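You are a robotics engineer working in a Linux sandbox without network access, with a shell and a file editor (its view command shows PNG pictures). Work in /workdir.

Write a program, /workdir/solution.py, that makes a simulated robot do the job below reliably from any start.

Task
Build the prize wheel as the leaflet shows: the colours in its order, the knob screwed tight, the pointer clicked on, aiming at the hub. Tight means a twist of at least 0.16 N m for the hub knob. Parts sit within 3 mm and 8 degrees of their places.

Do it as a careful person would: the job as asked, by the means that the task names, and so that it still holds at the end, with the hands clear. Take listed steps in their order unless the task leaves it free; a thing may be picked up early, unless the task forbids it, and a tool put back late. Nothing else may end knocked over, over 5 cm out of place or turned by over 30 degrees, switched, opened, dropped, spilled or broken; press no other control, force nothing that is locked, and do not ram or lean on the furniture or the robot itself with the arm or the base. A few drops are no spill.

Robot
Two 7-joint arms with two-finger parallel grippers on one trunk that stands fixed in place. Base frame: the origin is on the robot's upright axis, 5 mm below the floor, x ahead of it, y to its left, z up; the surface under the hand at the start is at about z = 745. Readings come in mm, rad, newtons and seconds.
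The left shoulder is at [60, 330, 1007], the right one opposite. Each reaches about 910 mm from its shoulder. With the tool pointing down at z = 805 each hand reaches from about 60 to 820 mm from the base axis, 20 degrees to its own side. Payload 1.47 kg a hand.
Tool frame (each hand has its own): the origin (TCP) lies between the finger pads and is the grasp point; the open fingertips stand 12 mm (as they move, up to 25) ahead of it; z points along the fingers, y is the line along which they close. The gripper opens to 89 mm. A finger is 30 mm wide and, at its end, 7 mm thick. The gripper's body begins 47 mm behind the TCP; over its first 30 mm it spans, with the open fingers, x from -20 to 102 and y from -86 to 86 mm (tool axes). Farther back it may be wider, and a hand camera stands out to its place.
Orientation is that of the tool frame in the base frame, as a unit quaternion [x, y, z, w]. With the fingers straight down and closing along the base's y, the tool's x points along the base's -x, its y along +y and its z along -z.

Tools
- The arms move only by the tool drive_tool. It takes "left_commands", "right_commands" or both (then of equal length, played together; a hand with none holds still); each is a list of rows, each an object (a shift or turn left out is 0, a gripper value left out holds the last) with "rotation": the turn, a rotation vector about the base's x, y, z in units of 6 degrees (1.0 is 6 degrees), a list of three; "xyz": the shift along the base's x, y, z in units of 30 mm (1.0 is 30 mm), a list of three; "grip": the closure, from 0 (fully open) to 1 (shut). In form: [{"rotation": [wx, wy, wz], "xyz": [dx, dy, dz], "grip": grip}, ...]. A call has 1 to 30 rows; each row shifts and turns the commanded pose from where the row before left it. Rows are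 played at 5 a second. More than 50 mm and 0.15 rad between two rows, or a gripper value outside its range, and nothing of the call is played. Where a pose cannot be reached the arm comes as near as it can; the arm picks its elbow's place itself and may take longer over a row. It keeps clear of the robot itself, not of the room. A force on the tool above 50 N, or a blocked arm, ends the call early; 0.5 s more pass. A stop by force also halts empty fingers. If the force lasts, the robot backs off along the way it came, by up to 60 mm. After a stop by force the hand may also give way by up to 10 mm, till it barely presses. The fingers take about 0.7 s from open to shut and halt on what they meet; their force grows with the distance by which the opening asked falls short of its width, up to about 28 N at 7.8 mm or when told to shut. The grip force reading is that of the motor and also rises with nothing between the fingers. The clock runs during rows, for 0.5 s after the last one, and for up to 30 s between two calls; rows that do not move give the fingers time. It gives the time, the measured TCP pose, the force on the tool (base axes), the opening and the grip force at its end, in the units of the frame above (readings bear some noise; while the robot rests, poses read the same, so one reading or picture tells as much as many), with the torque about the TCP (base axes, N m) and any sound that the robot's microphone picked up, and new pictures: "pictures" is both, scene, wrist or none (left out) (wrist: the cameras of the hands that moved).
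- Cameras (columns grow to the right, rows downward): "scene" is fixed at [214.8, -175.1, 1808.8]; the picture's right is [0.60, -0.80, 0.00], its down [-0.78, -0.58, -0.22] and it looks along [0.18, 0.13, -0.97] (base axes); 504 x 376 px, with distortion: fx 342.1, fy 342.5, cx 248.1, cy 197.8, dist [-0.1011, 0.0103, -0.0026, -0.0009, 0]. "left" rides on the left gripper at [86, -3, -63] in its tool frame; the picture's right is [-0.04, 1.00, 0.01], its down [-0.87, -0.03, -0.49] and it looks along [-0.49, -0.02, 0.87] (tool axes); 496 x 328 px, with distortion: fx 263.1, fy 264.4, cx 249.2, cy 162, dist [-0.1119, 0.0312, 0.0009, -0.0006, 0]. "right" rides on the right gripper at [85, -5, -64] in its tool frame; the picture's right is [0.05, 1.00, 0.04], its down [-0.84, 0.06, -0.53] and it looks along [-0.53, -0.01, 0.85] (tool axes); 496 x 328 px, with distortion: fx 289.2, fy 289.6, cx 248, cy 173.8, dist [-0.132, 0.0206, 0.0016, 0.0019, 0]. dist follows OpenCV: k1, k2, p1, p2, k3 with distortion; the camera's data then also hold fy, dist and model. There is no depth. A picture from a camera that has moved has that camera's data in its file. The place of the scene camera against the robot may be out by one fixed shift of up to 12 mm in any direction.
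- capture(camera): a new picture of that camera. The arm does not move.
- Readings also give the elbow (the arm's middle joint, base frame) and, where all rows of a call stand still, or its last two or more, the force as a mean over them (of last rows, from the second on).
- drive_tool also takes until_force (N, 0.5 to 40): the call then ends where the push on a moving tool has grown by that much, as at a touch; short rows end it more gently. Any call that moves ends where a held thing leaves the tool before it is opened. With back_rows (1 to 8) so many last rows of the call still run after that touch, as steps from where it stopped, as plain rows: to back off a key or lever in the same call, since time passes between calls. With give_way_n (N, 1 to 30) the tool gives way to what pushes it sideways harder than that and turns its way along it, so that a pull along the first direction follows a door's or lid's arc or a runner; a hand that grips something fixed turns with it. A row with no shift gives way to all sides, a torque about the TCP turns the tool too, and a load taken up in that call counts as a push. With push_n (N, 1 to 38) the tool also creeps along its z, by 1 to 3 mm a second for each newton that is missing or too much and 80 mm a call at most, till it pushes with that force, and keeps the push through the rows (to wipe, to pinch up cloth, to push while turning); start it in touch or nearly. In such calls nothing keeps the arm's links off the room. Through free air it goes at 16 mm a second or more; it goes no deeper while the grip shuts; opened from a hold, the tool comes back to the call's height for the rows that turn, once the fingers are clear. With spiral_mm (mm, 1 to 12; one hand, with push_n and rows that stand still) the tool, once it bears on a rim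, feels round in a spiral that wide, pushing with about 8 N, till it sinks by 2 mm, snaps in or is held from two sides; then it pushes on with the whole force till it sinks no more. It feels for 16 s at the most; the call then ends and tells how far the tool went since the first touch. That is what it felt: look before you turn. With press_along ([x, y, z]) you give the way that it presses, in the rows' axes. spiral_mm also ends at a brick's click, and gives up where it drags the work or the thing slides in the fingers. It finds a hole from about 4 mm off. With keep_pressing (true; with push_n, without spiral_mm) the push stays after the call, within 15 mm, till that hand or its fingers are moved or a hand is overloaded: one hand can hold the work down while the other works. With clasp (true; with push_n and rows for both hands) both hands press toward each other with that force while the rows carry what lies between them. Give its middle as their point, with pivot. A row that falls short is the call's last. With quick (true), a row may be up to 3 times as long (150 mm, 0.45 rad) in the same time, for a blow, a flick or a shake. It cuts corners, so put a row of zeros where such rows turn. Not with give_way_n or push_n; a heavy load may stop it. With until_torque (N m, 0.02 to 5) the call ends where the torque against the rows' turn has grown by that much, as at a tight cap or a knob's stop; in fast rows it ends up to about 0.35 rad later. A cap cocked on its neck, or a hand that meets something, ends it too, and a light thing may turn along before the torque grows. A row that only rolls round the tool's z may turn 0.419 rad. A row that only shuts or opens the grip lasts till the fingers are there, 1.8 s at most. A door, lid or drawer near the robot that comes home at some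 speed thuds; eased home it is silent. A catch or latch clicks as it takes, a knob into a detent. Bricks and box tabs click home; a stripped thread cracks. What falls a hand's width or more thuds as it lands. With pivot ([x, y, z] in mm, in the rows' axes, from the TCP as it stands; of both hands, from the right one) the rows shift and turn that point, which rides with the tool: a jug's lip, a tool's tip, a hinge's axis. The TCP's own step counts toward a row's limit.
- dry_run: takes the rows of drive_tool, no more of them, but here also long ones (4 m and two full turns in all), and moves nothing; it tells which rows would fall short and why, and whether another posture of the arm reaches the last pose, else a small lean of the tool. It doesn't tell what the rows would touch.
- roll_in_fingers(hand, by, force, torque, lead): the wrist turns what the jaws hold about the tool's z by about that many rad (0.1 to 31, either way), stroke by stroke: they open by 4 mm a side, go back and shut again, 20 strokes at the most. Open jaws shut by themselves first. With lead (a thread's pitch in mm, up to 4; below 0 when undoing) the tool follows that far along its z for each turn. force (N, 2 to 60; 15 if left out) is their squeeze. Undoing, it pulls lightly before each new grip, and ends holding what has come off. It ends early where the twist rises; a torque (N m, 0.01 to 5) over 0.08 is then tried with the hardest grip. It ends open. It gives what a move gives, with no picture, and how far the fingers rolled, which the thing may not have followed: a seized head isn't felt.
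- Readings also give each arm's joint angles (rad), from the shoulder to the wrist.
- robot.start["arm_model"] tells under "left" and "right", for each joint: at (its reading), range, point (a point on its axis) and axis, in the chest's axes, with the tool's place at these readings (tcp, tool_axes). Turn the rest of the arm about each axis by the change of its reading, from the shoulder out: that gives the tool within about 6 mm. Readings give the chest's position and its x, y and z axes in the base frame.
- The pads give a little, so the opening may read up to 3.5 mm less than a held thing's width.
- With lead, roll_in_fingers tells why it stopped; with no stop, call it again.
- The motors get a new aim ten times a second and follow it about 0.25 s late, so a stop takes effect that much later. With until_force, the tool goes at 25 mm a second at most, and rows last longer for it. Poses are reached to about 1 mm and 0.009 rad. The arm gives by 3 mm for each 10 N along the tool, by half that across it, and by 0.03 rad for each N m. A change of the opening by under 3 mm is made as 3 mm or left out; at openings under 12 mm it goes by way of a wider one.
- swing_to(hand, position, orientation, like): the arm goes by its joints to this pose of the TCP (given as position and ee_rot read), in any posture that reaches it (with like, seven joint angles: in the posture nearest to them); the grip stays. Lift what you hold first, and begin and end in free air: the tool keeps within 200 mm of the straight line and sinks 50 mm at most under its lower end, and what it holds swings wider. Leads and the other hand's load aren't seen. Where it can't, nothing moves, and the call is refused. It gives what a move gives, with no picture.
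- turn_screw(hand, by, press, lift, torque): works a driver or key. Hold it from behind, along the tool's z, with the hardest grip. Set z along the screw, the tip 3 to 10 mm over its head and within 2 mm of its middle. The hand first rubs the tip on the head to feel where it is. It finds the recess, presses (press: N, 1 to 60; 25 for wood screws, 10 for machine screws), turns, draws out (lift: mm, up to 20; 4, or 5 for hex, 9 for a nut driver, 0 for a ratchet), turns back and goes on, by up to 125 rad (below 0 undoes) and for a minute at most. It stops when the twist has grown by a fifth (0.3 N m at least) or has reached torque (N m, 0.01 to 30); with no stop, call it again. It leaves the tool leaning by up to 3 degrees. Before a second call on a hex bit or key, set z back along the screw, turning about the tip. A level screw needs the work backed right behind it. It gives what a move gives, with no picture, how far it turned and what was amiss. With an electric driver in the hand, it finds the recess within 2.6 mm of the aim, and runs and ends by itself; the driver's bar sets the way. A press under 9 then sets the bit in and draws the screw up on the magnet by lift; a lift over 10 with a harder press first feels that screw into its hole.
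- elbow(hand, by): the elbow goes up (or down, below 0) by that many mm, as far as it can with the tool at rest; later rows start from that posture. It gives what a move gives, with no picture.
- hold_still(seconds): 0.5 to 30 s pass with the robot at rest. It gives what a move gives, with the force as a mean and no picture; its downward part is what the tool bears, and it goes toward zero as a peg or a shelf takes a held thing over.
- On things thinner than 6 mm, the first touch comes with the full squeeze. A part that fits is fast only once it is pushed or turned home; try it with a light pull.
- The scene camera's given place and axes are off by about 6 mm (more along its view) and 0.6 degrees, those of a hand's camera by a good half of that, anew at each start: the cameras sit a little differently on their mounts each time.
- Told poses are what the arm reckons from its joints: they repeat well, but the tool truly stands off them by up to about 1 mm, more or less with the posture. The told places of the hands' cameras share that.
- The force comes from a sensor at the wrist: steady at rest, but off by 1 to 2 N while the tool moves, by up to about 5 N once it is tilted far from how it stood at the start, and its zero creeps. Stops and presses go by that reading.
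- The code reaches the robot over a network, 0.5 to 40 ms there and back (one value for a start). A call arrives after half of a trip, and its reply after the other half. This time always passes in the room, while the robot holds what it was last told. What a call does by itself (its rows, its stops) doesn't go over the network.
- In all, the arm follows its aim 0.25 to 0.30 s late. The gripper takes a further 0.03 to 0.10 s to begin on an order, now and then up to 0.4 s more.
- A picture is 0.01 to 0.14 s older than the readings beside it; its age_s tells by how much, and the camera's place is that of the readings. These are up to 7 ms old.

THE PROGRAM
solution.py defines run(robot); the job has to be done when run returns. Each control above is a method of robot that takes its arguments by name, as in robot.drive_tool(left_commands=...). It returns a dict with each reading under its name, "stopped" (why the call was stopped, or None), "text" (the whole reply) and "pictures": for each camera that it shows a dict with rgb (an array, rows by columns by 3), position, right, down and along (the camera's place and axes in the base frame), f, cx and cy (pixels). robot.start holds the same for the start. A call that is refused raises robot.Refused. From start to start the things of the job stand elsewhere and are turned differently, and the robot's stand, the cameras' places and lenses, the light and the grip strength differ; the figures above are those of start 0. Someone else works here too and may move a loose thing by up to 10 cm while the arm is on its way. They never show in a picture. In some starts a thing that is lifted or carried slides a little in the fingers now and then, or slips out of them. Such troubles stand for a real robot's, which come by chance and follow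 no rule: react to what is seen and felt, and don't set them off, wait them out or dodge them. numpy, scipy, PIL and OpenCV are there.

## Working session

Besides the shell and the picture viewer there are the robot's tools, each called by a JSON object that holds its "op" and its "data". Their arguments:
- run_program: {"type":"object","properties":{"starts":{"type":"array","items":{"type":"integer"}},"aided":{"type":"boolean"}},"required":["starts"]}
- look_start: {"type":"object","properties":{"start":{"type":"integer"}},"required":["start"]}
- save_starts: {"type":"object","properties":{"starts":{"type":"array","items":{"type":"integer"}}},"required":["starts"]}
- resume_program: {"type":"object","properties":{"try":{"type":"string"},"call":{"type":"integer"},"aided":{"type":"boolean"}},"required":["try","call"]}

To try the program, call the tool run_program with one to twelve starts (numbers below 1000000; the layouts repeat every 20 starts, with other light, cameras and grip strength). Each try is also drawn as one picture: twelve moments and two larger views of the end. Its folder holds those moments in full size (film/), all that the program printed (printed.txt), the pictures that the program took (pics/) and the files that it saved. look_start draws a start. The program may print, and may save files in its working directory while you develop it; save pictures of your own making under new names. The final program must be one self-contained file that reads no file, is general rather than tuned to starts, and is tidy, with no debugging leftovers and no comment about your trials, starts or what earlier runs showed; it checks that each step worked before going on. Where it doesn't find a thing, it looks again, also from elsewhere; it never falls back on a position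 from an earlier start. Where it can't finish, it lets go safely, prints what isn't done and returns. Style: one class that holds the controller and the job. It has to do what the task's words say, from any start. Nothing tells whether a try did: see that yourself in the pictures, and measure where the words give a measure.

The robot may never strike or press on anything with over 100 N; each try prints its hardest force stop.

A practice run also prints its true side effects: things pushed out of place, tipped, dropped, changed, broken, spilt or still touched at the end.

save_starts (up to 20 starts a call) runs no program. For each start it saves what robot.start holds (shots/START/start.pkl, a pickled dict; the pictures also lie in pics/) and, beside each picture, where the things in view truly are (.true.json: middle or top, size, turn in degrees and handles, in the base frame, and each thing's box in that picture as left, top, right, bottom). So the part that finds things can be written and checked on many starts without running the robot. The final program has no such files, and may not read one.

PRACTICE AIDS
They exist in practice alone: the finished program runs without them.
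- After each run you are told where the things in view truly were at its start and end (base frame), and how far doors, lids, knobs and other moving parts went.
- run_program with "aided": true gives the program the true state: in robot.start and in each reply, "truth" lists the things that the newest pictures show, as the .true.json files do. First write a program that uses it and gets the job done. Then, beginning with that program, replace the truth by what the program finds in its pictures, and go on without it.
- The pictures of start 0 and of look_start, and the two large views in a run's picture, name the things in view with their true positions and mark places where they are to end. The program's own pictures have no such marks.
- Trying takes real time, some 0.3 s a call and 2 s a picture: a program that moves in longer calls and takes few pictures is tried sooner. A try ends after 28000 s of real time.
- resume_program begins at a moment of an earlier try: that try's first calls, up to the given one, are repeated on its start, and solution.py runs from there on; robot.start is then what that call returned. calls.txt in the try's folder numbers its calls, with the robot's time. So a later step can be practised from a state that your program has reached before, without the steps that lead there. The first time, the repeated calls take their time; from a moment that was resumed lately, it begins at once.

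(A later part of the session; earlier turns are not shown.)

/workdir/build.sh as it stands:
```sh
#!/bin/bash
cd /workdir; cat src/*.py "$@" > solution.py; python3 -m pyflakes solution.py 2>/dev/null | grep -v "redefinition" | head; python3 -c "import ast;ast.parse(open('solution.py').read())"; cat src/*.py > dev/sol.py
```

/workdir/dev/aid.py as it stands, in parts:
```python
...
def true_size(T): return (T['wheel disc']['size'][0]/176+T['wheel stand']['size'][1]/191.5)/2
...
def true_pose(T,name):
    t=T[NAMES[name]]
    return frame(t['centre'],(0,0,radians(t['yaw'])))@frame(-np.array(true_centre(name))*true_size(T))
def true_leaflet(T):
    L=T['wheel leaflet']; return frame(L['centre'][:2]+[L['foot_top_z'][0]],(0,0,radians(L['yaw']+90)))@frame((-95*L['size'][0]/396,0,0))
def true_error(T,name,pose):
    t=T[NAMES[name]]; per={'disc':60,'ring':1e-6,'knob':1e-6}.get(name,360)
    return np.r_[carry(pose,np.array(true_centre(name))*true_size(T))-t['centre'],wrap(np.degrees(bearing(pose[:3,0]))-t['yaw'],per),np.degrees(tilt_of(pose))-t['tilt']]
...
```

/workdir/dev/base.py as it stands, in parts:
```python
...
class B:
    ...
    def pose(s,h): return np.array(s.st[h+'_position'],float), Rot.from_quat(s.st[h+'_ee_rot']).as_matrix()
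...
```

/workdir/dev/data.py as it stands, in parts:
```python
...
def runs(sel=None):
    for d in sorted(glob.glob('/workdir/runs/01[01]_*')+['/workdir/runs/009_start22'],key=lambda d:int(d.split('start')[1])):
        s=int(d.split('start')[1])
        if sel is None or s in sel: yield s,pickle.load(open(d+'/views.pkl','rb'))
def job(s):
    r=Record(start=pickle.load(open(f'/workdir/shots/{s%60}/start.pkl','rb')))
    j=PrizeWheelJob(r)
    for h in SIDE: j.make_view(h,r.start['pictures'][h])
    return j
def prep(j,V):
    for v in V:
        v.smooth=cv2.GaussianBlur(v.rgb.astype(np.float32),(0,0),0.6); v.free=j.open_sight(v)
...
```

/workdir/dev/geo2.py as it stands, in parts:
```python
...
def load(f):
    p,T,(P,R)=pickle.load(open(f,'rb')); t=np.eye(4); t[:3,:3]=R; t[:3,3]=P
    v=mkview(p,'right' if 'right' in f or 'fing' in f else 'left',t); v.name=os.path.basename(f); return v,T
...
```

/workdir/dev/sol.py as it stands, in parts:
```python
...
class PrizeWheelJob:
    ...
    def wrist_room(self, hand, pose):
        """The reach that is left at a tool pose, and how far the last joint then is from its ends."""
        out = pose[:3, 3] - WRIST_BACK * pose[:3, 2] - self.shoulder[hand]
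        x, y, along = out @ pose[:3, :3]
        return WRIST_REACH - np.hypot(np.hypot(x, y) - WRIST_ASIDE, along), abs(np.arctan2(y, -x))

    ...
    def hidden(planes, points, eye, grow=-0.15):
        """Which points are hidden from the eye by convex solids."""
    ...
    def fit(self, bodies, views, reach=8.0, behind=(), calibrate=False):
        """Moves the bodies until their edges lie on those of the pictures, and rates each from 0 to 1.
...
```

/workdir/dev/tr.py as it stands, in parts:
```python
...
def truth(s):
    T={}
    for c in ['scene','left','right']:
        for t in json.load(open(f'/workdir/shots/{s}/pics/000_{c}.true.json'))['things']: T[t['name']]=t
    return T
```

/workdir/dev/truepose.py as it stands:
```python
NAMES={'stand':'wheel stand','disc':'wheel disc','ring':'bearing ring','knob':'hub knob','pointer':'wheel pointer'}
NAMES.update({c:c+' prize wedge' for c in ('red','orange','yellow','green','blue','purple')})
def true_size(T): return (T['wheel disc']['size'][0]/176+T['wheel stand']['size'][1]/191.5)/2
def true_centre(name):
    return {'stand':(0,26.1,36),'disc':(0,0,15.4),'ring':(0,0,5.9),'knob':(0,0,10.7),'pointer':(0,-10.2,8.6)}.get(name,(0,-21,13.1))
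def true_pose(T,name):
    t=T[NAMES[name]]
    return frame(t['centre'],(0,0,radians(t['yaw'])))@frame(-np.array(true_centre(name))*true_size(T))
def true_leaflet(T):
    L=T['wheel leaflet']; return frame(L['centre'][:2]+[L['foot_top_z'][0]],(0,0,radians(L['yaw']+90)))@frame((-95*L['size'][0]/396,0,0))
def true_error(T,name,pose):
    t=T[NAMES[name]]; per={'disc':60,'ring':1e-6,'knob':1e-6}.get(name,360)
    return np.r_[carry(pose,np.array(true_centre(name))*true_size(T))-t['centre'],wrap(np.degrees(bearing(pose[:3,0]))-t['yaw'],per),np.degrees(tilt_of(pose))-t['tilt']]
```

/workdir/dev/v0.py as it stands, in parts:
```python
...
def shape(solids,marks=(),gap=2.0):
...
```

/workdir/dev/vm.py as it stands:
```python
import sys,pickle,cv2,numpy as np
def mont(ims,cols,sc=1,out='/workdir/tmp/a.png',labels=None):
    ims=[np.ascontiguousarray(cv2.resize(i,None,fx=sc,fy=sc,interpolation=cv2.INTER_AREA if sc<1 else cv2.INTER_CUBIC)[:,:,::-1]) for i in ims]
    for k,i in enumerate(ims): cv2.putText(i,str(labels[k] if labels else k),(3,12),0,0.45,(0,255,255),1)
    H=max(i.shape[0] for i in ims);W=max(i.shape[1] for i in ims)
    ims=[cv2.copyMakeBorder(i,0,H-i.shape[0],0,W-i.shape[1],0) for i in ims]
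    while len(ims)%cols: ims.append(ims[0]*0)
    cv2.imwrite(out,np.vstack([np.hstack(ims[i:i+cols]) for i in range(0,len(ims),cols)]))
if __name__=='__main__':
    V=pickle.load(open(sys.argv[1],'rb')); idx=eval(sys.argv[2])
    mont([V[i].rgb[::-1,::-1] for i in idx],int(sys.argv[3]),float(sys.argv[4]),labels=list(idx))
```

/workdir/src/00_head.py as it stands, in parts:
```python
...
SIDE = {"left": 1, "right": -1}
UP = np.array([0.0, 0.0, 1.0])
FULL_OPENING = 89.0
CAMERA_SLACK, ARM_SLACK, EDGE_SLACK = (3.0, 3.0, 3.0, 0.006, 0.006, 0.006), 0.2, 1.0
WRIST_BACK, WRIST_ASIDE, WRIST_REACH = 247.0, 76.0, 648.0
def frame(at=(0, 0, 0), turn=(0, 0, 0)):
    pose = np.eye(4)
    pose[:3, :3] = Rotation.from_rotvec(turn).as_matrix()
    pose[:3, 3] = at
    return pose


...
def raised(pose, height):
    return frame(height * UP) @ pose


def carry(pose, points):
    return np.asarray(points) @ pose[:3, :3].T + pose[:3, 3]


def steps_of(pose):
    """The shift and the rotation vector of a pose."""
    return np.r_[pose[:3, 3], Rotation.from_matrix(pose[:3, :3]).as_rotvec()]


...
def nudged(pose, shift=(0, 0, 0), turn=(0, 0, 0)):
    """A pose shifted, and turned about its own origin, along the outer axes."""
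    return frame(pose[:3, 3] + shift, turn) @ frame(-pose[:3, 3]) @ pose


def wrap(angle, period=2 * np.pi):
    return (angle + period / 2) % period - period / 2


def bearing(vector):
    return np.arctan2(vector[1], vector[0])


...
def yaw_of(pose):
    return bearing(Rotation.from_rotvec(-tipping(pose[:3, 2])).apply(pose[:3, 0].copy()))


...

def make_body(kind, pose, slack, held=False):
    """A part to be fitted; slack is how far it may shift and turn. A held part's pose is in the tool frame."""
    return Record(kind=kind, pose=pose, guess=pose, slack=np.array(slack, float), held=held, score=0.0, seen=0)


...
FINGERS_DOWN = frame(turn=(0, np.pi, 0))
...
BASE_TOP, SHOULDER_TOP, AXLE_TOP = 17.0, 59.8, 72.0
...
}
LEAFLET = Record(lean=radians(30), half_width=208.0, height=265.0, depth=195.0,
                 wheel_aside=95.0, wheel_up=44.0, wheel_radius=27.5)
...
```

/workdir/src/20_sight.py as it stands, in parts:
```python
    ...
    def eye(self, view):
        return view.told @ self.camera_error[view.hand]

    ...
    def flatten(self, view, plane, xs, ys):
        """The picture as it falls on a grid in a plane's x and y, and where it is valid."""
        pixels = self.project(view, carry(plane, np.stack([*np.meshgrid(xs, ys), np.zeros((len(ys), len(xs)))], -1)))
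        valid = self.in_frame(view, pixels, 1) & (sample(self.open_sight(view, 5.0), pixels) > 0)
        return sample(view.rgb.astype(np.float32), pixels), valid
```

View /workdir/tmp/a.png

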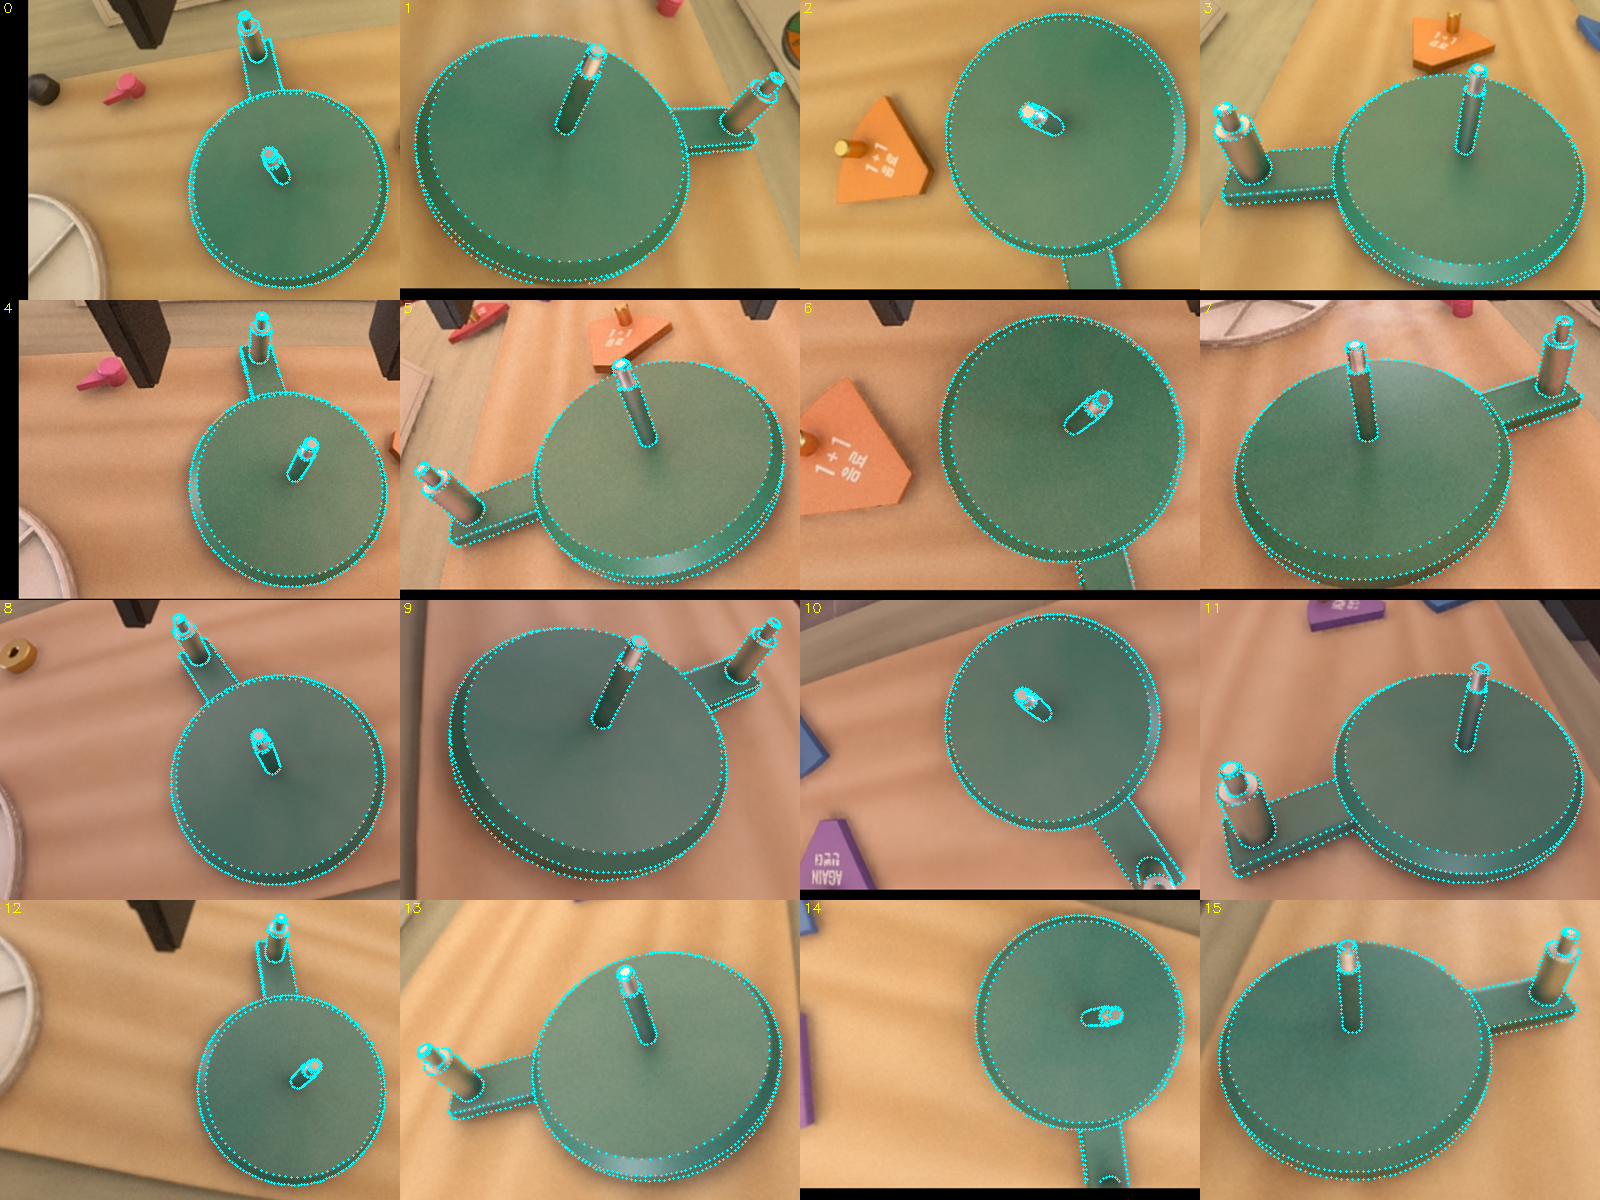

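```bash
cd /workdir && sed -i 's/CAMERA_SLACK, ARM_SLACK, EDGE_SLACK = (3.0, 3.0, 3.0, 0.006, 0.006, 0.006)/CAMERA_SLACK, ARM_SLACK, EDGE_SLACK = (3.0, 3.0, 5.0, 0.005, 0.005, 0.005)/' src/00_head.py && ./build.sh && cat > tmp/cal.py <<'EOF'
from data import *
import time
rng=np.random.default_rng(0); out={}; ims=[]; E=[]
for s,V in runs():
    j=job(s); prep(j,V); T=V[10].truth
    line=f'{s} {true_size(T):.3f}'; P={}
    for h in SIDE:
        vs=[v for v in V if v.tag=='calib' and v.hand==h]+(V[2:4] if h=='left' else V[7:9]); t=time.time()
        if h=='left':
            g=nudged(true_pose(T,'stand'),rng.normal(0,3,3),(0,0,rng.normal(0,.05)))
            b=make_body('stand',g,(20,20,10,1e-4,1e-4,.3))
        else: b=make_body('stand',b.pose,(20,20,10,1e-4,1e-4,.3))
        j.fit([b],vs,16,calibrate=True); prep(j,vs); j.fit([b],vs,5,calibrate=True)
        e=steps_of(j.camera_error[h]); P[h]=b.pose
        line+=f' | {j.size:.3f} sc {b.score:.2f} err {true_error(T,"stand",b.pose)[:4].round(1)} cam {e[:3].round(1)}'
        E.append(np.r_[100*(j.size/true_size(T)-1),true_error(T,"stand",b.pose)[:4],b.pose[2,3]-T['wheel stand']['foot_top_z'][0]])
    print(line); out[s]=(j.camera_error,j.size,P)
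pickle.dump(out,open('tmp/cal.pkl','wb')); E=np.array(E); print(E.mean(0),E.std(0),(E[::2]-E[1::2]).std(0))
EOF
./py tmp/cal.py
```

```text
20 0.990 | 0.981 sc 0.84 err [ 1.3 -1.   1.1  0.2] cam [-0.2  0.5 -3.6] | 0.980 sc 0.86 err [ 0.3 -0.6  0.8  0.1] cam [-3.4 -0.1  1.5]
21 1.058 | 1.047 sc 0.86 err [-0.5 -0.1  0.4 -0.2] cam [ 1.5 -4.3 -6.9] | 1.046 sc 0.88 err [-0.5 -0.1  0.6 -0.2] cam [-3.   1.9  3.6]
22 1.113 | 1.100 sc 0.87 err [-0.2  0.3  1.  -0.5] cam [-0.5  0.5  2.4] | 1.099 sc 0.83 err [-0.4  0.5  0.8 -0.4] cam [-5.8  1.4 -2.4]
23 1.001 | 0.991 sc 0.83 err [0.4 0.  0.5 0.1] cam [0.7 1.5 4.9] | 0.994 sc 0.84 err [ 1.  -0.1 -0.8  0. ] cam [ 1.1  2.4 -2.4]
24 0.977 | 0.967 sc 0.86 err [ 0.2 -0.4  1.   0.1] cam [4.4 1.6 1.8] | 0.968 sc 0.87 err [-0.2 -0.1  0.8  0.1] cam [-0.9  2.5 -6.2]
25 1.023 | 1.009 sc 0.83 err [ 0.4  0.5  0.3 -0.6] cam [ 0.6 -1.   2.9] | 1.012 sc 0.87 err [ 1.  -0.4  0.4 -0.5] cam [-2.6  1.5 -5.7]
26 1.021 | 1.009 sc 0.83 err [-0.7  0.   1.   0. ] cam [-0.9  2.3 -6.7] | 1.018 sc 0.84 err [ 0.2 -0.3 -0.5 -0.3] cam [-0.2  3.2 -2.8]
27 0.971 | 0.959 sc 0.85 err [-1.1 -0.5  0.2 -0.2] cam [4.3 1.  4. ] | 0.959 sc 0.87 err [-1.1  0.9  0.5 -0.1] cam [-1.1 -0.6  5.6]
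28 1.080 | 1.051 sc 0.81 err [-0.  -0.2  0.8  0.4] cam [2.3 0.5 1.4] | 1.070 sc 0.81 err [-0.2 -0.3  0.3  0.5] cam [-1.6  3.1  4.8]
29 1.091 | 1.080 sc 0.84 err [0.1 0.3 0.3 0.3] cam [-0.5 -2.1  4.5] | 1.083 sc 0.87 err [0.5 0.  0.  0.3] cam [ 2.4  4.4 -3.5]
30 0.958 | 0.949 sc 0.87 err [ 0.2 -0.5 -0.1 -0.8] cam [-0.9 -0.1  1.5] | 0.950 sc 0.87 err [ 0.3 -0.4 -0.1 -0.5] cam [-2.   2.  -1.2]
31 1.018 | 1.005 sc 0.88 err [-0.   0.5  0.4  0.3] cam [1.5 3.4 1.3] | 1.008 sc 0.81 err [-0.2 -0.1 -0.4  0.6] cam [-0.  -0.1  2.7]
32 1.045 | 1.033 sc 0.80 err [ 0.1 -0.6  0.5 -0.4] cam [ 3.3  2.7 -1.5] | 1.035 sc 0.85 err [ 0.4 -0.9  0.7 -0.5] cam [ 0.4  1.5 -0.1]
33 1.069 | 1.058 sc 0.87 err [ 0.3 -0.3  0.6  0.1] cam [ 0.1 -2.8 -8.9] | 1.059 sc 0.87 err [ 0.2 -0.6  1.3  0.1] cam [ 0.7  1.2 -2.8]
34 1.034 | 1.023 sc 0.83 err [ 0.2  0.2  0.2 -0.3] cam [ 0.1 -0.8  1.2] | 1.025 sc 0.86 err [-0.1  0.4  0.5 -0.3] cam [ 0.4  1.6 11.1]
35 1.023 | 1.013 sc 0.85 err [ 1.   0.2 -0.8  0.2] cam [2.9 1.1 0.7] | 1.013 sc 0.83 err [ 0.5 -0.   0.6  0.2] cam [-0.9 -1.6  2.6]
36 1.113 | 1.098 sc 0.83 err [0.3 0.5 0.2 0.2] cam [ 0.8 -0.9 -2.9] | 1.098 sc 0.81 err [ 0.1 -0.2  1.   0.2] cam [-2.4  2.8  6.1]
37 0.982 | 0.973 sc 0.86 err [0.2 0.1 0.6 0.4] cam [ 0.6 -3.9  2.2] | 0.972 sc 0.80 err [ 0.5 -0.1  1.3  0.2] cam [5.2 3.8 4.7]
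38 1.012 | 1.002 sc 0.87 err [-0.4  0.5  0.4 -0.2] cam [-1.8  1.   1.6] | 1.001 sc 0.86 err [ 0.2 -0.1  0.7 -0.2] cam [ 3.   1.4 -1.9]
39 1.069 | 1.059 sc 0.87 err [ 0.9  1.5  0.6 -0.2] cam [ 1.5  0.3 -1.2] | 1.058 sc 0.80 err [-0.2  0.4  0.3 -0.5] cam [-1.   1.3 -2.7]
42 1.113 | 1.100 sc 0.86 err [ 0.2  0.7  0.1 -0.4] cam [-2.8  1.9 -0.3] | 1.099 sc 0.84 err [ 0.   0.4  0.9 -0.5] cam [ 1.7  2.8 -5.8]
[-1.07  0.12  0.    0.45 -0.07  0.47] [0.32 0.5  0.48 0.48 0.34 0.45] [0.42 0.51 0.51 0.67 0.14 0.67]
```

```bash
cd /workdir
cat > tmp/col.py <<'EOF'
from data import *
cal=pickle.load(open('tmp/cal.pkl','rb'))
pts={'stand':((0,0,17),45),'disc':((0,0,6),70),'ring':((0,0,12),13),'knob':((0,0,12),8),'pointer':((0,-3,10),4)}
C={}
for s,V in runs():
    j=job(s); j.camera_error,j.size,_=cal[s]
    for v in V:
        if v.tag not in('survey','close','calib'): continue
        T=v.truth
        for n in NAMES:
            if NAMES[n] not in T or T[NAMES[n]]['tilt']>40: continue
            c,r=pts.get(n,((0,-16,9),20)); P=true_pose(T,n)@frame(c)
            if (j.eye(v)[2,3]-P[2,3])/norm(j.eye(v)[:3,3]-P[:3,3])<.72: continue
            im,ok=j.flatten(v,P,np.linspace(-r,r,15),np.linspace(-r,r,15))
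            if ok.all(): C.setdefault(n,[]).append(np.r_[np.median(im.reshape(-1,3),0),np.percentile(v.rgb.max(2),70),s])
pickle.dump(C,open('tmp/col.pkl','wb'))
im=np.full((700,1400,3),255,np.uint8)
for n,L in C.items():
    L=np.array(L); c=L[:,:3]/[1,.85,.7]; c=c/c.max(1)[:,None]
    f=np.c_[c[:,0]-(c[:,1]+c[:,2])/2,(c[:,1]-c[:,2])*.866]; hue=np.degrees(np.arctan2(f[:,1],f[:,0])); m=np.degrees(bearing(f.mean(0))); hue=m+wrap(hue-m,360); sat=1-c.min(1); val=L[:,:3].max(1)/L[:,3]
    print('%-8s'%n,len(L),'hue',np.percentile(hue,[0,2,50,98,100]).round(),'sat',np.percentile(sat,[0,2,50,98,100]),'val',np.percentile(val,[0,2,50,98,100]),np.median(L[:,:3],0))
    for p,l in zip(f,L): cv2.circle(im,(int(350+p[0]*330),int(350-p[1]*330)),2,tuple(np.median(L[:,:3],0)),-1)
    for l in L: cv2.circle(im,(int(950+250*np.log((l[0]+8)/(l[1]+8))),int(520-250*np.log((l[1]+8)/(l[2]+8)))),2,tuple(np.median(L[:,:3],0)),-1)
mont([im],1)
EOF
./py tmp/col.py
```

```text
knob     109 hue [-148. -144.   18.  157.  182.] sat [0.01 0.02 0.09 0.3  0.35] val [0.26 0.27 0.33 0.42 0.53] [56.82 45.31 36.96]
ring     97 hue [ 33.  35.  46. 117. 192.] sat [0.06 0.15 0.56 0.74 0.77] val [0.51 0.6  1.18 1.73 1.94] [194.69 137.69  58.95]
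pointer  98 hue [-36. -35. -20. -12. -10.] sat [0.42 0.43 0.57 0.68 0.7 ] val [0.93 1.   1.23 1.51 1.53] [210.24  76.88  94.42]
red      115 hue [-8. -6.  4. 15. 16.] sat [0.5  0.51 0.66 0.81 0.83] val [0.9  0.93 1.08 1.36 1.39] [194.53  69.54  47.96]
orange   115 hue [15. 16. 23. 32. 33.] sat [0.5  0.52 0.7  0.89 0.95] val [1.02 1.04 1.22 1.51 1.57] [221.41 105.79  45.48]
yellow   114 hue [38. 39. 46. 51. 52.] sat [0.52 0.53 0.74 0.92 0.98] val [0.97 1.02 1.16 1.43 1.51] [204.51 141.11  38.02]
green    110 hue [100. 103. 117. 143. 147.] sat [0.3  0.33 0.43 0.5  0.53] val [0.54 0.58 0.71 0.94 1.07] [ 86.54 121.94  59.27]
purple   108 hue [-107.  -92.  -78.  -62.  -57.] sat [0.31 0.32 0.41 0.51 0.54] val [0.6  0.61 0.76 1.   1.05] [134.7   77.54 106.59]
blue     111 hue [-145. -145. -138. -134. -133.] sat [0.39 0.43 0.56 0.69 0.7 ] val [0.5  0.52 0.66 0.91 0.95] [ 74.12  86.07 115.48]
stand    207 hue [136. 142. 162. 186. 190.] sat [0.23 0.29 0.4  0.54 0.57] val [0.37 0.4  0.51 0.64 0.75] [64.54 92.09 67.79]
disc     55 hue [-125. -117.   40.  164.  169.] sat [0.01 0.01 0.06 0.21 0.22] val [0.99 1.02 1.11 1.44 1.63] [208.94 170.08 136.25]
```

View /workdir/tmp/a.png

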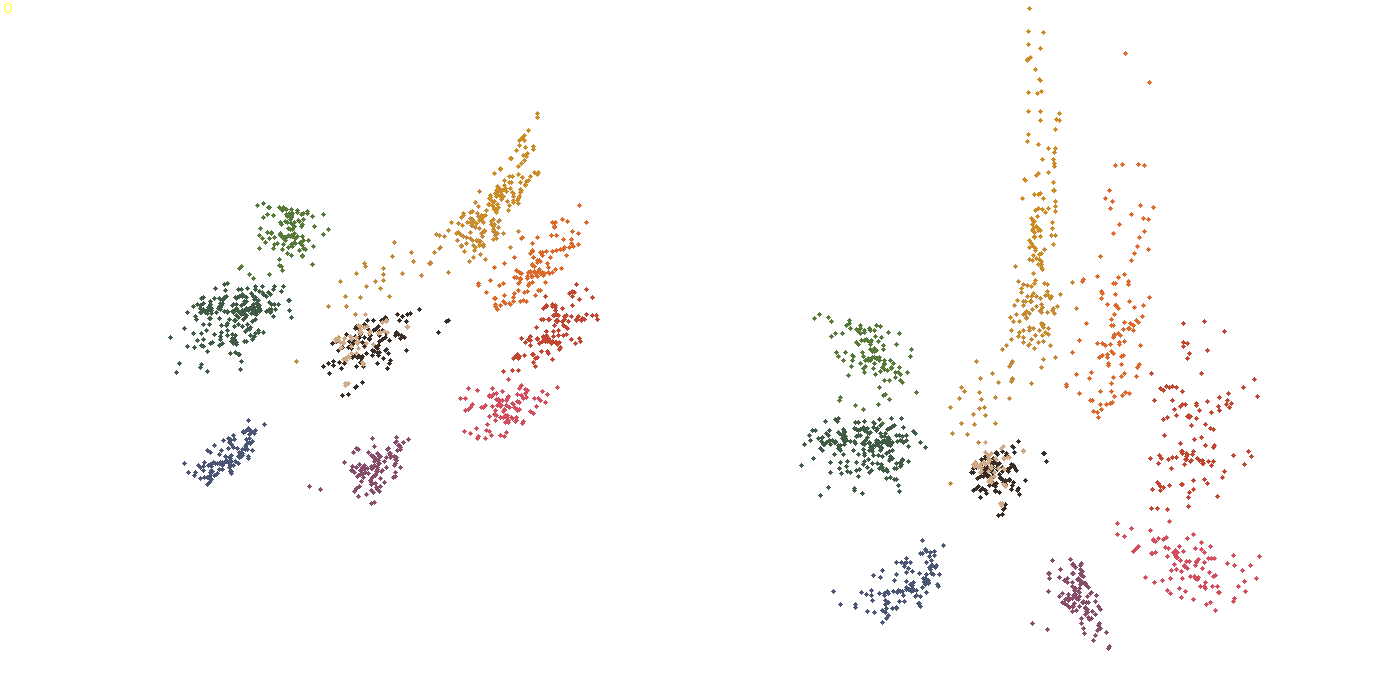

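```bash
cd /workdir && python3 - <<'EOF'
p='/workdir/src/00_head.py'; s=open(p).read()
s=s.replace('''LEAFLET = Record(''','''PERIOD = {"disc": np.pi / 3, "ring": 1e-6, "knob": 1e-6}
CORE = {"stand": (0, 45), "disc": (0, 65), "ring": (0, 13), "knob": (0, 8), "pointer": (-2, 4), "wedge": (-17, 20)}

# The logarithms of red over green, green over blue and brightness over the picture's, with their spreads.
TINTS = {
    "red": ((1.0, 0.35, 0.1), (0.10, 0.20, 0.18)), "orange": ((0.67, 0.85, 0.2), (0.09, 0.28, 0.18)),
    "yellow": ((0.36, 1.25, 0.15), (0.08, 0.30, 0.18)), "green": ((-0.38, 0.68, -0.3), (0.11, 0.12, 0.18)),
    "blue": ((-0.18, -0.26, -0.35), (0.12, 0.12, 0.18)), "purple": ((0.52, -0.31, -0.25), (0.10, 0.12, 0.18)),
    "stand": ((-0.34, 0.28, -0.6), (0.12, 0.12, 0.2)), "disc": ((0.18, 0.2, 0.12), (0.08, 0.09, 0.18)),
    "ring": ((0.28, 0.75, 0.1), (0.13, 0.22, 0.4)), "knob": ((0.2, 0.19, -1.05), (0.10, 0.12, 0.22)),
    "pointer": ((0.95, -0.17, 0.15), (0.15, 0.12, 0.25)),
}
COLOURS = list(TINTS)[:6]
LEAFLET = Record(''',1)
s=s.replace('''def make_body(''','''def tint_of(rgb, light=1.0):
    level = np.log(np.asarray(rgb, np.float32) + 8)
    return np.stack([level[..., 0] - level[..., 1], level[..., 1] - level[..., 2], level.max(-1) - np.log(light + 8)], -1)


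def tint_gap(tint, name):
    middle, spread = TINTS[name]
    return norm((tint - middle) / spread, axis=-1)


def kind_of(name):
    return "wedge" if name in COLOURS else name


def peaks(score, floor, width):
    """Rows and columns of the local maxima above a floor."""
    score = score.astype(np.float32)
    return np.argwhere((score > floor) & (score == cv2.dilate(score, np.ones((width, width), np.uint8))))


def make_body(''',1)
s=s.replace('''                      smooth=''','''                      smooth=''')
open(p,'w').write(s)
EOF
cat > src/40_spot.py <<'EOF'
    # ------------------------------------------------------------------ spotting parts

    def ground_map(self, view, height):
        """A view flattened on a level plane, with its edges as complex numbers of doubled direction."""
        eye = self.eye(view)
        middle = eye[:2, 3] + eye[:2, 2] * (height - eye[2, 3]) / eye[2, 2]
        span = np.arange(-1, 1, MAP_PITCH / np.clip(1.1 * (eye[2, 3] - height), 240, 390))
        xs, ys = middle[:, None] + MAP_PITCH * (np.arange(len(span)) - len(span) / 2)
        image, valid = self.flatten(view, frame(height * UP), xs, ys)
        soft = cv2.GaussianBlur(image, (0, 0), 0.8).astype(np.uint8)
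        dx, dy = (cv2.Sobel(soft, cv2.CV_32F, *order) for order in ((1, 0), (0, 1)))
        doubled = ((dx + 1j * dy) ** 2).sum(-1)
        strength = np.clip(np.sqrt(abs(doubled)) / 50, 0, 1) * (cv2.Canny(soft, 14, 22, L2gradient=True) > 0)
        strength *= cv2.erode(valid.astype(np.uint8), np.ones((3, 3), np.uint8))
        return Record(at=np.dstack([*np.meshgrid(xs, ys), np.full(valid.shape, height)]), rgb=soft, valid=valid,
                      edges=strength * doubled / (abs(doubled) + 1e-6), eye=eye[:3, 3], view=view,
                      light=np.percentile(view.rgb.max(2), 70), matches={})

    def match_outline(self, ground, kind):
        """For each cell, how well the part's outline fits there, at which turn, and the tint of its core."""
        shape, (core_y, core_radius) = self.shapes[kind], CORE[kind]
        low = shape.sharp & (abs(shape.along[:, 2]) < 0.01) & (shape.at[:, 2] < BASE_TOP)
        points = (shape.at[low, :2] @ (1, 1j) - 1j * core_y) * self.size / MAP_PITCH
        normals = shape.along[low, :2] @ (1j, -1)
        blur, half = 1.0 + 0.035 * abs(points).mean(), int(abs(points).max()) + 2
        field = cv2.GaussianBlur(np.dstack([ground.edges.real, ground.edges.imag]).astype(np.float32), (0, 0), blur)
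        field *= 3.2 * blur / np.maximum(1, 3.2 * blur * norm(field, axis=2, keepdims=True))
        field = cv2.copyMakeBorder(field, half, half, half, half, cv2.BORDER_CONSTANT)
        best, best_turn = np.full(ground.valid.shape, -1.0), np.zeros(ground.valid.shape)
        for turn in np.arange(0, PERIOD.get(kind, 2 * np.pi), 3 * blur / half):
            cells = points * np.exp(1j * turn) + (half + 0.5) * (1 + 1j)
            stencil = np.zeros((2 * half + 1, 2 * half + 1), np.complex64)
            np.add.at(stencil, (cells.imag.astype(int), cells.real.astype(int)),
                      (normals * np.exp(1j * turn)) ** 2 / abs(normals) / abs(normals).sum())
            score = cv2.matchTemplate(field, np.dstack([stencil.real, stencil.imag]), cv2.TM_CCORR)
            best_turn[score > best] = turn
            best = np.maximum(best, score)
        core = cv2.medianBlur(ground.rgb, 2 * round(core_radius / MAP_PITCH) + 1)
        return best * ground.valid, best_turn, tint_of(core, ground.light)

    def spot(self, name, grounds):
        """Places where the maps show the part, the likeliest first."""
        kind, found = kind_of(name), []
        for ground in grounds:
            if kind not in ground.matches:
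                ground.matches[kind] = self.match_outline(ground, kind)
            outline, turns, tints = ground.matches[kind]
            score = outline - 0.025 * tint_gap(tints, name) ** 2
            for cell in map(tuple, peaks(score, 0.15, 21)):
                if self.leaflet is None or not self.hidden(self.leaflet.planes, ground.at[cell][None], ground.eye)[0]:
                    pose = frame(ground.at[cell], turns[cell] * UP) @ frame((0, -CORE[kind][0] * self.size, -10))
                    found.append(Record(pose=pose, score=score[cell], tint=tints[cell], eye=ground.eye))
        return sorted(found, key=lambda sighting: -sighting.score)

EOF
sed -i 's/^FULL_OPENING = 89.0/FULL_OPENING = 89.0\nMAP_PITCH = 1.5/' src/00_head.py
cat >> dev/data.py <<'EOF'
def set_leaflet(j,T):
    F=true_leaflet(T); L=LEAFLET
    c=carry(F,[(x,y,z) for y in (-L.half_width,L.half_width) for x,z in ((0,0),(L.height*np.tan(L.lean),L.height),(L.depth,0))])
    j.leaflet=Record(pose=F,planes=[ConvexHull(c).equations])
EOF
./build.sh; cat > tmp/spot.py <<'EOF'
from data import *
import time
cal=pickle.load(open('tmp/cal.pkl','rb')); R={}
for s,V in runs():
    j=job(s); t=time.time(); T=V[9].truth; set_leaflet(j,T); line=f'{s}'
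    for names,vs in ((['stand'],V[:4]),(['disc','ring','knob','pointer'],V[:4]),(COLOURS,V[5:9])):
        G=[j.ground_map(v,j.board+7) for v in vs]
        for n in names:
            F=j.spot(n,G); P=true_pose(T if NAMES[n] in T else V[-1].truth,n)
            good=[f for f in F if norm((f.pose-P)[:2,3])<25]; bad=[f for f in F if norm((f.pose-P)[:2,3])>=(90 if n in COLOURS else 25)]
            g=good[0].score if good else 0; b=bad[0].score if bad else 0
            e=true_error(T if NAMES[n] in T else V[-1].truth,n,F[0].pose) if F else np.zeros(5)
            R.setdefault(n,[]).append([g,b,norm(e[:2]),abs(e[3]),len(good)])
            if g-b<.15 or abs(e[3])>12: line+=f' | {n} {g:.2f} bad {b:.2f} {bad[0].pose[:2,3].round() if bad else ""} e{e[[0,1,3]].round()}'
        j.camera_error,j.size,P=cal[s]; j.board=P['left'][2,3]
    print(line,round(time.time()-t,1))
for n in R: a=np.array(R[n]); print(n,a.min(0),np.median(a,0),a.max(0))
EOF
./py tmp/spot.py
```

```text
20 | stand 0.42 bad 0.28 [821. 461.] e[ 4. -3. -2.] | ring 0.80 bad 0.68 [471. 274.] e[-6. -3. -0.] 9.5
21 9.7
22 | stand 0.42 bad 0.39 [806. 446.] e[10. -1. -4.] | pointer 0.47 bad 0.00  e[-1. -1. 72.] | orange 0.61 bad 0.60 [ 622. -386.] e[1. 1. 2.] | purple 0.42 bad 0.28 [ 622. -386.] e[-1.  1.  3.] 8.6
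23 9.4
24 9.2
25 | pointer 0.57 bad 0.00  e[-1. -3. 95.] | orange 0.75 bad 0.63 [ 434. -155.] e[-1.  3.  0.] 9.6
26 | ring 0.86 bad 0.72 [437. 240.] e[-0. -1. -0.] 9.6
27 9.1
28 | stand 0.00 bad 0.23 [858. 355.] e[427. 523. -65.] | ring 0.88 bad 0.77 [518. 141.] e[-6.  2.  0.] | orange 0.69 bad 0.60 [ 571. -367.] e[-2. -2.  4.] 9.4
29 | red 0.59 bad 0.64 [556. -75.] e[-207.  124.  136.] 9.5
30 | orange 0.78 bad 0.70 [520. -57.] e[ 1.  1. -4.] 9.3
31 | orange 0.80 bad 0.79 [ 504. -216.] e[ 0. -0. -4.] 9.7
32 10.2
33 | orange 0.84 bad 0.70 [ 472. -272.] e[-2.  0. -1.] 9.9
34 9.9
35 | ring 0.92 bad 0.78 [335. 329.] e[-1. -3.  0.] 10.0
36 | orange 0.80 bad 0.32 [ 481. -176.] e[ -17.  113. -114.] 10.3
37 | pointer 0.50 bad 0.00  e[ -3.  -1. -98.] 9.3
38 | ring 0.77 bad 0.73 [394. 309.] e[0. 1. 0.] 9.4
39 | ring 0.94 bad 0.82 [491. 242.] e[ 3.  2. -0.] 9.7
42 | pointer 0.53 bad 0.00  e[ 1.  0. 83.] | orange 0.77 bad 0.72 [ 626. -382.] e[-0. -1.  2.] 10.2
stand [0.   0.15 0.41 0.06 0.  ] [0.77 0.28 5.21 1.67 2.  ] [  0.83   0.45 675.16  64.92   3.  ]
disc [0.58 0.   0.15 0.   2.  ] [0.87 0.23 1.35 1.06 4.  ] [0.91 0.31 2.4  2.69 4.  ]
ring [0.77 0.61 0.55 0.   1.  ] [0.92 0.71 2.1  0.   3.  ] [0.96 0.82 6.74 0.   4.  ]
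knob [0.73 0.22 0.37 0.   2.  ] [0.9  0.41 1.85 0.   3.  ] [0.99 0.62 7.78 0.   4.  ]
pointer [0.47 0.   0.51 0.09 1.  ] [0.71 0.   2.92 2.32 3.  ] [ 0.82  0.17  8.2  98.    4.  ]
red [0.59 0.   0.12 0.44 1.  ] [0.84 0.4  1.7  2.66 3.  ] [  0.88   0.64 241.26 135.53   5.  ]
orange [0.61 0.32 0.43 0.26 1.  ] [0.84 0.62 1.61 1.7  3.  ] [  0.89   0.79 114.12 113.57   5.  ]
yellow [0.78 0.27 0.46 0.91 1.  ] [0.85 0.48 1.28 2.88 3.  ] [0.9  0.65 3.8  5.04 6.  ]
green [0.68 0.   0.44 0.3  2.  ] [0.79 0.   1.42 2.23 3.  ] [0.84 0.17 6.24 4.85 5.  ]
blue [0.68 0.   0.19 0.66 2.  ] [0.81 0.   1.3  2.28 3.  ] [0.88 0.24 7.31 5.54 4.  ]
purple [0.42 0.   0.35 0.04 2.  ] [0.84 0.   1.12 2.8  3.  ] [0.88 0.28 6.78 6.1  4.  ]
```

```bash
cd /workdir && cat > tmp/leaf.py <<'EOF'
from data import *
cal=pickle.load(open('tmp/cal.pkl','rb')); ims=[]; lab=[]
for s,V in runs():
    j=job(s); T=V[9].truth; F=true_leaflet(T); j.camera_error,j.size,P=cal[s]; j.board=P['left'][2,3]
    line=f'{s} {F[:2,3].round()} {np.degrees(yaw_of(F)):.0f} w{T["wheel leaflet"]["size"][0]}'
    for i in (2,4,7):
        v=V[i]; g=j.ground_map(v,j.board+30)
        t=tint_of(g.rgb); a,b=t[...,0],t[...,1]; m=lambda x:cv2.GaussianBlur(x,(0,0),9)
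        det=(m(a*a)-m(a)**2)*(m(b*b)-m(b)**2)-(m(a*b)-m(a)*m(b))**2
        sc=np.maximum(det,0)**.25*g.valid
        pk=sorted(map(tuple,peaks(sc,.1,31)),key=lambda c:-sc[c])[:4]
        line+=' || '+' '.join(f'{sc[c]:.2f}({carry(inv(F),g.at[c])[0]:.0f},{carry(inv(F),g.at[c])[1]:.0f})' for c in pk)
    ims.append(V[4].rgb[::-1,::-1]); lab.append(s); print(line)
mont(ims[:20],5,0.62,labels=lab)
EOF
./py tmp/leaf.py
```

```text
20 [796. -45.] 3 w411.0 || 0.46(32,97) 0.20(-280,74) 0.17(-51,485) 0.17(-98,145) || 0.41(30,97) 0.36(30,-102) 0.31(-109,-167) 0.28(256,-91) || 0.39(29,99) 0.35(24,-99) 0.22(-290,-332) 0.21(134,50)
21 [745. -18.] 8 w420.0 || 0.45(35,93) 0.42(157,118) 0.32(137,-95) 0.32(120,8) || 0.44(42,94) 0.40(34,-108) 0.37(222,135) 0.29(-308,-118) || 0.47(28,-102) 0.37(121,62) 0.37(153,-48) 0.33(-293,-128)
22 [669. -81.] -7 w405.0 || 0.50(28,94) 0.35(150,111) 0.21(11,269) 0.18(-159,126) || 0.50(29,94) 0.46(26,-99) 0.38(203,-85) 0.32(219,139) || 0.39(27,101) 0.34(128,-70) 0.30(138,167) 0.22(109,43)
23 [649. 183.] -4 w396.0 || 0.44(27,101) 0.42(23,-94) 0.36(114,-22) 0.32(98,72) || 0.48(25,96) 0.47(18,-95) 0.37(197,5) 0.32(171,105) || 0.27(-196,-252) 0.25(23,-117) 0.22(-175,-418) 0.21(-338,-223)
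24 [693. 224.] 2 w405.0 || 0.39(30,106) 0.37(24,-94) 0.31(124,-27) 0.25(113,68) || 0.39(34,108) 0.38(22,-96) 0.32(192,10) 0.25(-198,-415) || 0.23(-251,-263) 0.19(-185,-417) 0.19(-283,-419) 0.14(-17,-374)
25 [672. -52.] 5 w398.0 || 0.44(27,97) 0.32(117,122) 0.16(46,259) 0.15(-179,178) || 0.48(30,98) 0.40(22,-94) 0.32(205,-86) 0.31(226,138) || 0.43(31,102) 0.38(24,-94) 0.35(121,-52) 0.23(107,50)
26 [767.  26.] 14 w412.0 || 0.36(31,98) 0.27(119,26) 0.25(145,142) 0.15(-133,3) || 0.35(48,97) 0.31(39,-103) 0.23(-158,-196) 0.23(272,157) || 0.38(29,-102) 0.26(-163,-325) 0.23(-146,-202) 0.22(-359,-132)
27 [811.  10.] -1 w419.0 || 0.43(31,103) 0.15(-219,80) 0.13(-88,158) 0.12(-162,8) || 0.37(17,103) 0.35(32,-104) 0.28(273,-62) 0.27(-171,-173) || 0.44(27,-99) 0.24(-395,-96) 0.24(-297,-319) 0.22(22,75)
28 [ 737. -201.] -4 w400.0 || 0.17(39,283) 0.14(57,475) 0.13(139,447) 0.12(-62,230) || 0.49(30,94) 0.36(3,-79) 0.33(233,107) 0.27(190,14) || 0.51(29,96) 0.34(8,-98) 0.31(118,26) 0.29(-186,-119)
29 [736. 116.] 13 w389.0 || 0.50(26,93) 0.48(129,151) 0.47(28,-100) 0.35(99,41) || 0.50(34,94) 0.45(31,-95) 0.41(201,174) 0.32(147,55) || 0.40(26,-92) 0.20(-46,-258) 0.17(-119,-292) 0.15(-303,-310)
30 [699. 143.] 6 w392.0 || 0.44(28,99) 0.41(23,-94) 0.34(125,-50) 0.32(130,167) || 0.44(31,98) 0.42(24,-95) 0.33(188,-32) 0.31(197,183) || 0.44(23,-87) 0.21(-194,-176) 0.17(-51,-244) 0.17(-167,-258)
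31 [778.   9.] -16 w401.0 || 0.42(29,98) 0.25(141,45) 0.19(-84,242) 0.13(-219,65) || 0.40(33,99) 0.38(24,-96) 0.30(-210,-277) 0.26(226,199) || 0.53(30,87) 0.47(22,-98) 0.38(-245,-291) 0.28(-244,-180)
32 [723.  48.] 18 w411.0 || 0.37(29,102) 0.36(125,140) 0.28(96,27) 0.27(114,-88) || 0.39(40,98) 0.33(33,-102) 0.33(213,160) 0.26(155,38) || 0.46(27,-100) 0.37(145,-37) 0.26(-366,-8) 0.23(-276,-214)
33 [723. -41.] -8 w396.0 || 0.38(27,98) 0.29(133,132) 0.14(-388,-51) 0.13(-88,213) || 0.36(31,99) 0.35(24,-94) 0.29(215,-46) 0.25(229,175) || 0.37(23,-94) 0.31(126,-39) 0.23(110,62) 0.23(-211,-252)
34 [681. -36.] 3 w404.0 || 0.41(29,92) 0.29(128,115) 0.17(115,12) 0.14(-200,89) || 0.44(30,97) 0.38(23,-98) 0.33(-190,-150) 0.28(198,139) || 0.45(27,82) 0.41(22,-96) 0.34(121,-44) 0.30(109,58)
35 [660. 167.] 10 w392.0 || 0.36(30,103) 0.32(26,-92) 0.28(119,-36) 0.24(97,60) || 0.39(36,102) 0.34(30,-92) 0.31(204,191) 0.26(190,-32) || 0.28(18,-107) 0.23(-180,-317) 0.22(-265,-137) 0.19(-64,-190)
36 [790. -26.] 12 w401.0 || 0.45(30,96) 0.32(152,124) 0.25(123,14) 0.18(-199,183) || 0.40(39,96) 0.36(34,-99) 0.36(-337,-160) 0.27(269,125) || 0.48(32,102) 0.42(27,-94) 0.40(155,-46) 0.28(130,59)
37 [651.  46.] 7 w407.0 || 0.33(29,98) 0.25(111,153) 0.19(92,31) 0.17(214,21) || 0.37(31,100) 0.34(28,-96) 0.27(185,-53) 0.25(199,179) || 0.32(27,-95) 0.30(115,-9) 0.20(-195,-330) 0.19(-254,-197)
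38 [657.  67.] -3 w414.0 || 0.37(29,102) 0.32(115,-72) 0.30(23,-92) 0.28(123,160) || 0.40(30,102) 0.37(24,-98) 0.29(184,-34) 0.28(197,200) || 0.35(25,-96) 0.34(107,-11) 0.29(-358,-185) 0.21(5,-298)
39 [733.  -9.] -5 w398.0 || 0.47(30,99) 0.31(124,22) 0.27(150,130) 0.24(208,-31) || 0.44(31,101) 0.40(21,-91) 0.33(192,-56) 0.29(-41,-230) || 0.35(30,107) 0.31(22,-94) 0.27(133,-28) 0.23(117,70)
42 [669. -81.] -7 w405.0 || 0.30(21,112) 0.28(130,110) 0.18(-26,280) 0.17(18,276) || 0.38(26,96) 0.34(25,-98) 0.28(199,-71) 0.26(215,157) || 0.35(27,99) 0.31(24,-97) 0.29(110,-62) 0.24(-10,-288)
```

View /workdir/tmp/a.png

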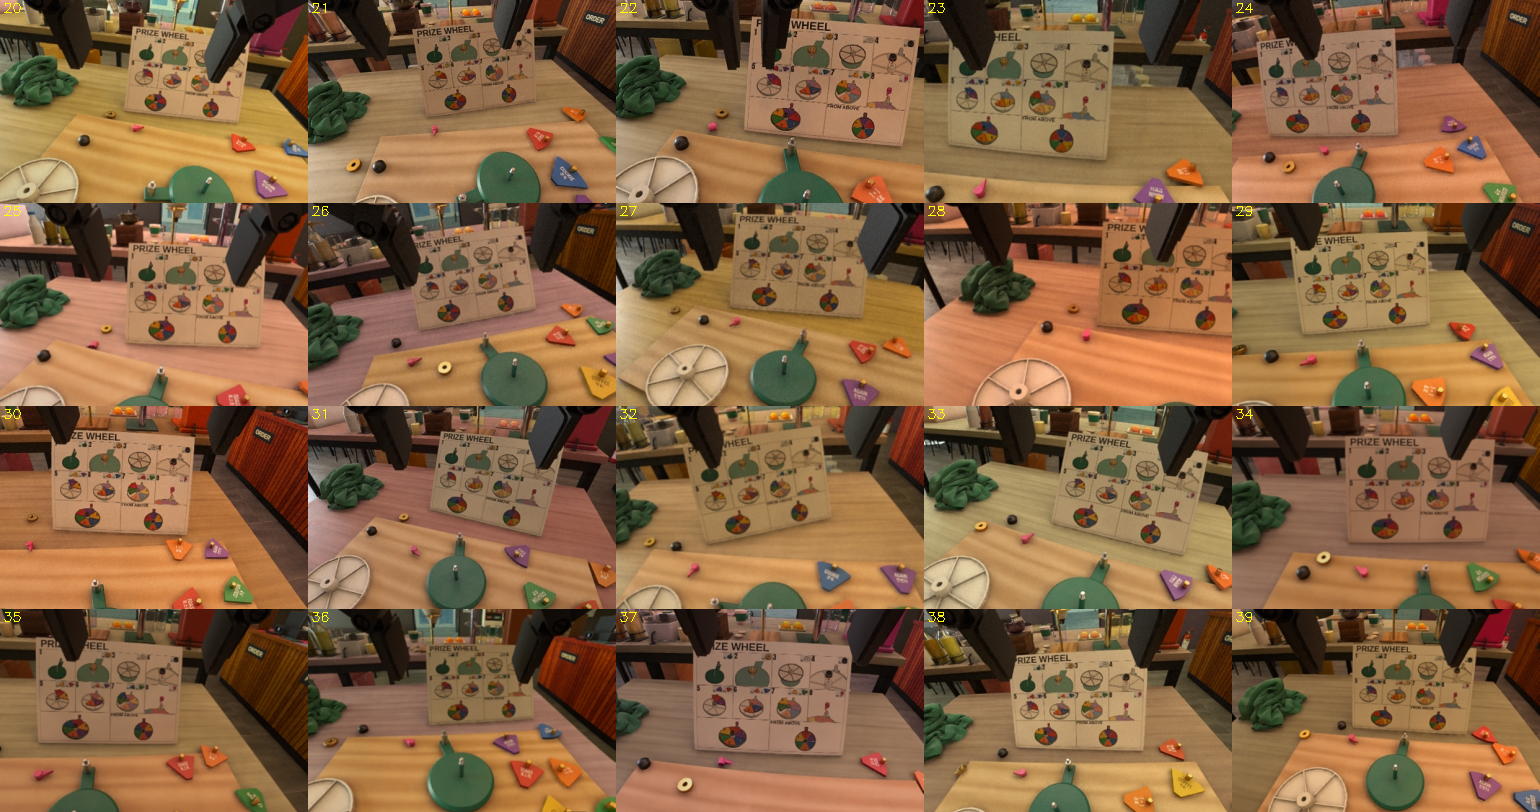

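```bash
cd /workdir
cat > tmp/t.py <<'EOF'
from data import *
for s,V in runs():
    j=job(s); line=f'{s}'
    for n in V[-1].truth:
        last=None
        for i,v in enumerate(V):
            if n in v.truth:
                t=v.truth[n]
                if last is not None and norm(np.subtract(t['centre'],last['centre']))>6: line+=f" | {n} moved {np.subtract(t['centre'],last['centre'])} yaw {t['yaw']-last['yaw']} tilt {t['tilt']}"
                last=t
    T=V[-1].truth; S=true_pose(T,'stand'); g=raised(S,100)@FINGERS_DOWN
    line+=f" room L {j.wrist_room('left',g)[0]:.0f} R {j.wrist_room('right',g)[0]:.0f}"
    g=S@frame((0,112,80))@FINGERS_DOWN
    line+=f" post L {j.wrist_room('left',g)[0]:.0f} R {j.wrist_room('right',g)[0]:.0f}"
    line+=' parts '+' '.join(f"{n[:3]}{j.wrist_room('right' if n in COLOURS else 'left',raised(true_pose(T,n),30)@FINGERS_DOWN)[0]:.0f}" for n in NAMES if n!='stand' and j.wrist_room('right' if n in COLOURS else 'left',raised(true_pose(T,n),30)@FINGERS_DOWN)[0]<10)
    for n in T:
        if n not in NAMES.values() and 'wheel' not in n:
            C=inv(frame(T[n]['centre'],(0,0,radians(T[n]['yaw'])))); d=[norm(np.maximum(abs(carry(C,T[NAMES[m]]['centre'])[:2])-np.array(T[n]['size'][:2])/2,0)) for m in NAMES]
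            if min(d)<130: line+=f" [{n} {list(NAMES)[np.argmin(d)]} {min(d):.0f} h{T[n]['size'][2]}]"
    print(line)
EOF
./py tmp/t.py
```

```text
Traceback (most recent call last):
  File "/workdir/tmp/t.py", line 18, in <module>
    C=inv(frame(T[n]['centre'],(0,0,radians(T[n]['yaw'])))); d=[norm(np.maximum(abs(carry(C,T[NAMES[m]]['centre'])[:2])-np.array(T[n]['size'][:2])/2,0)) for m in NAMES]
                                            ~~~~^^^^^^^
KeyError: 'yaw'
```

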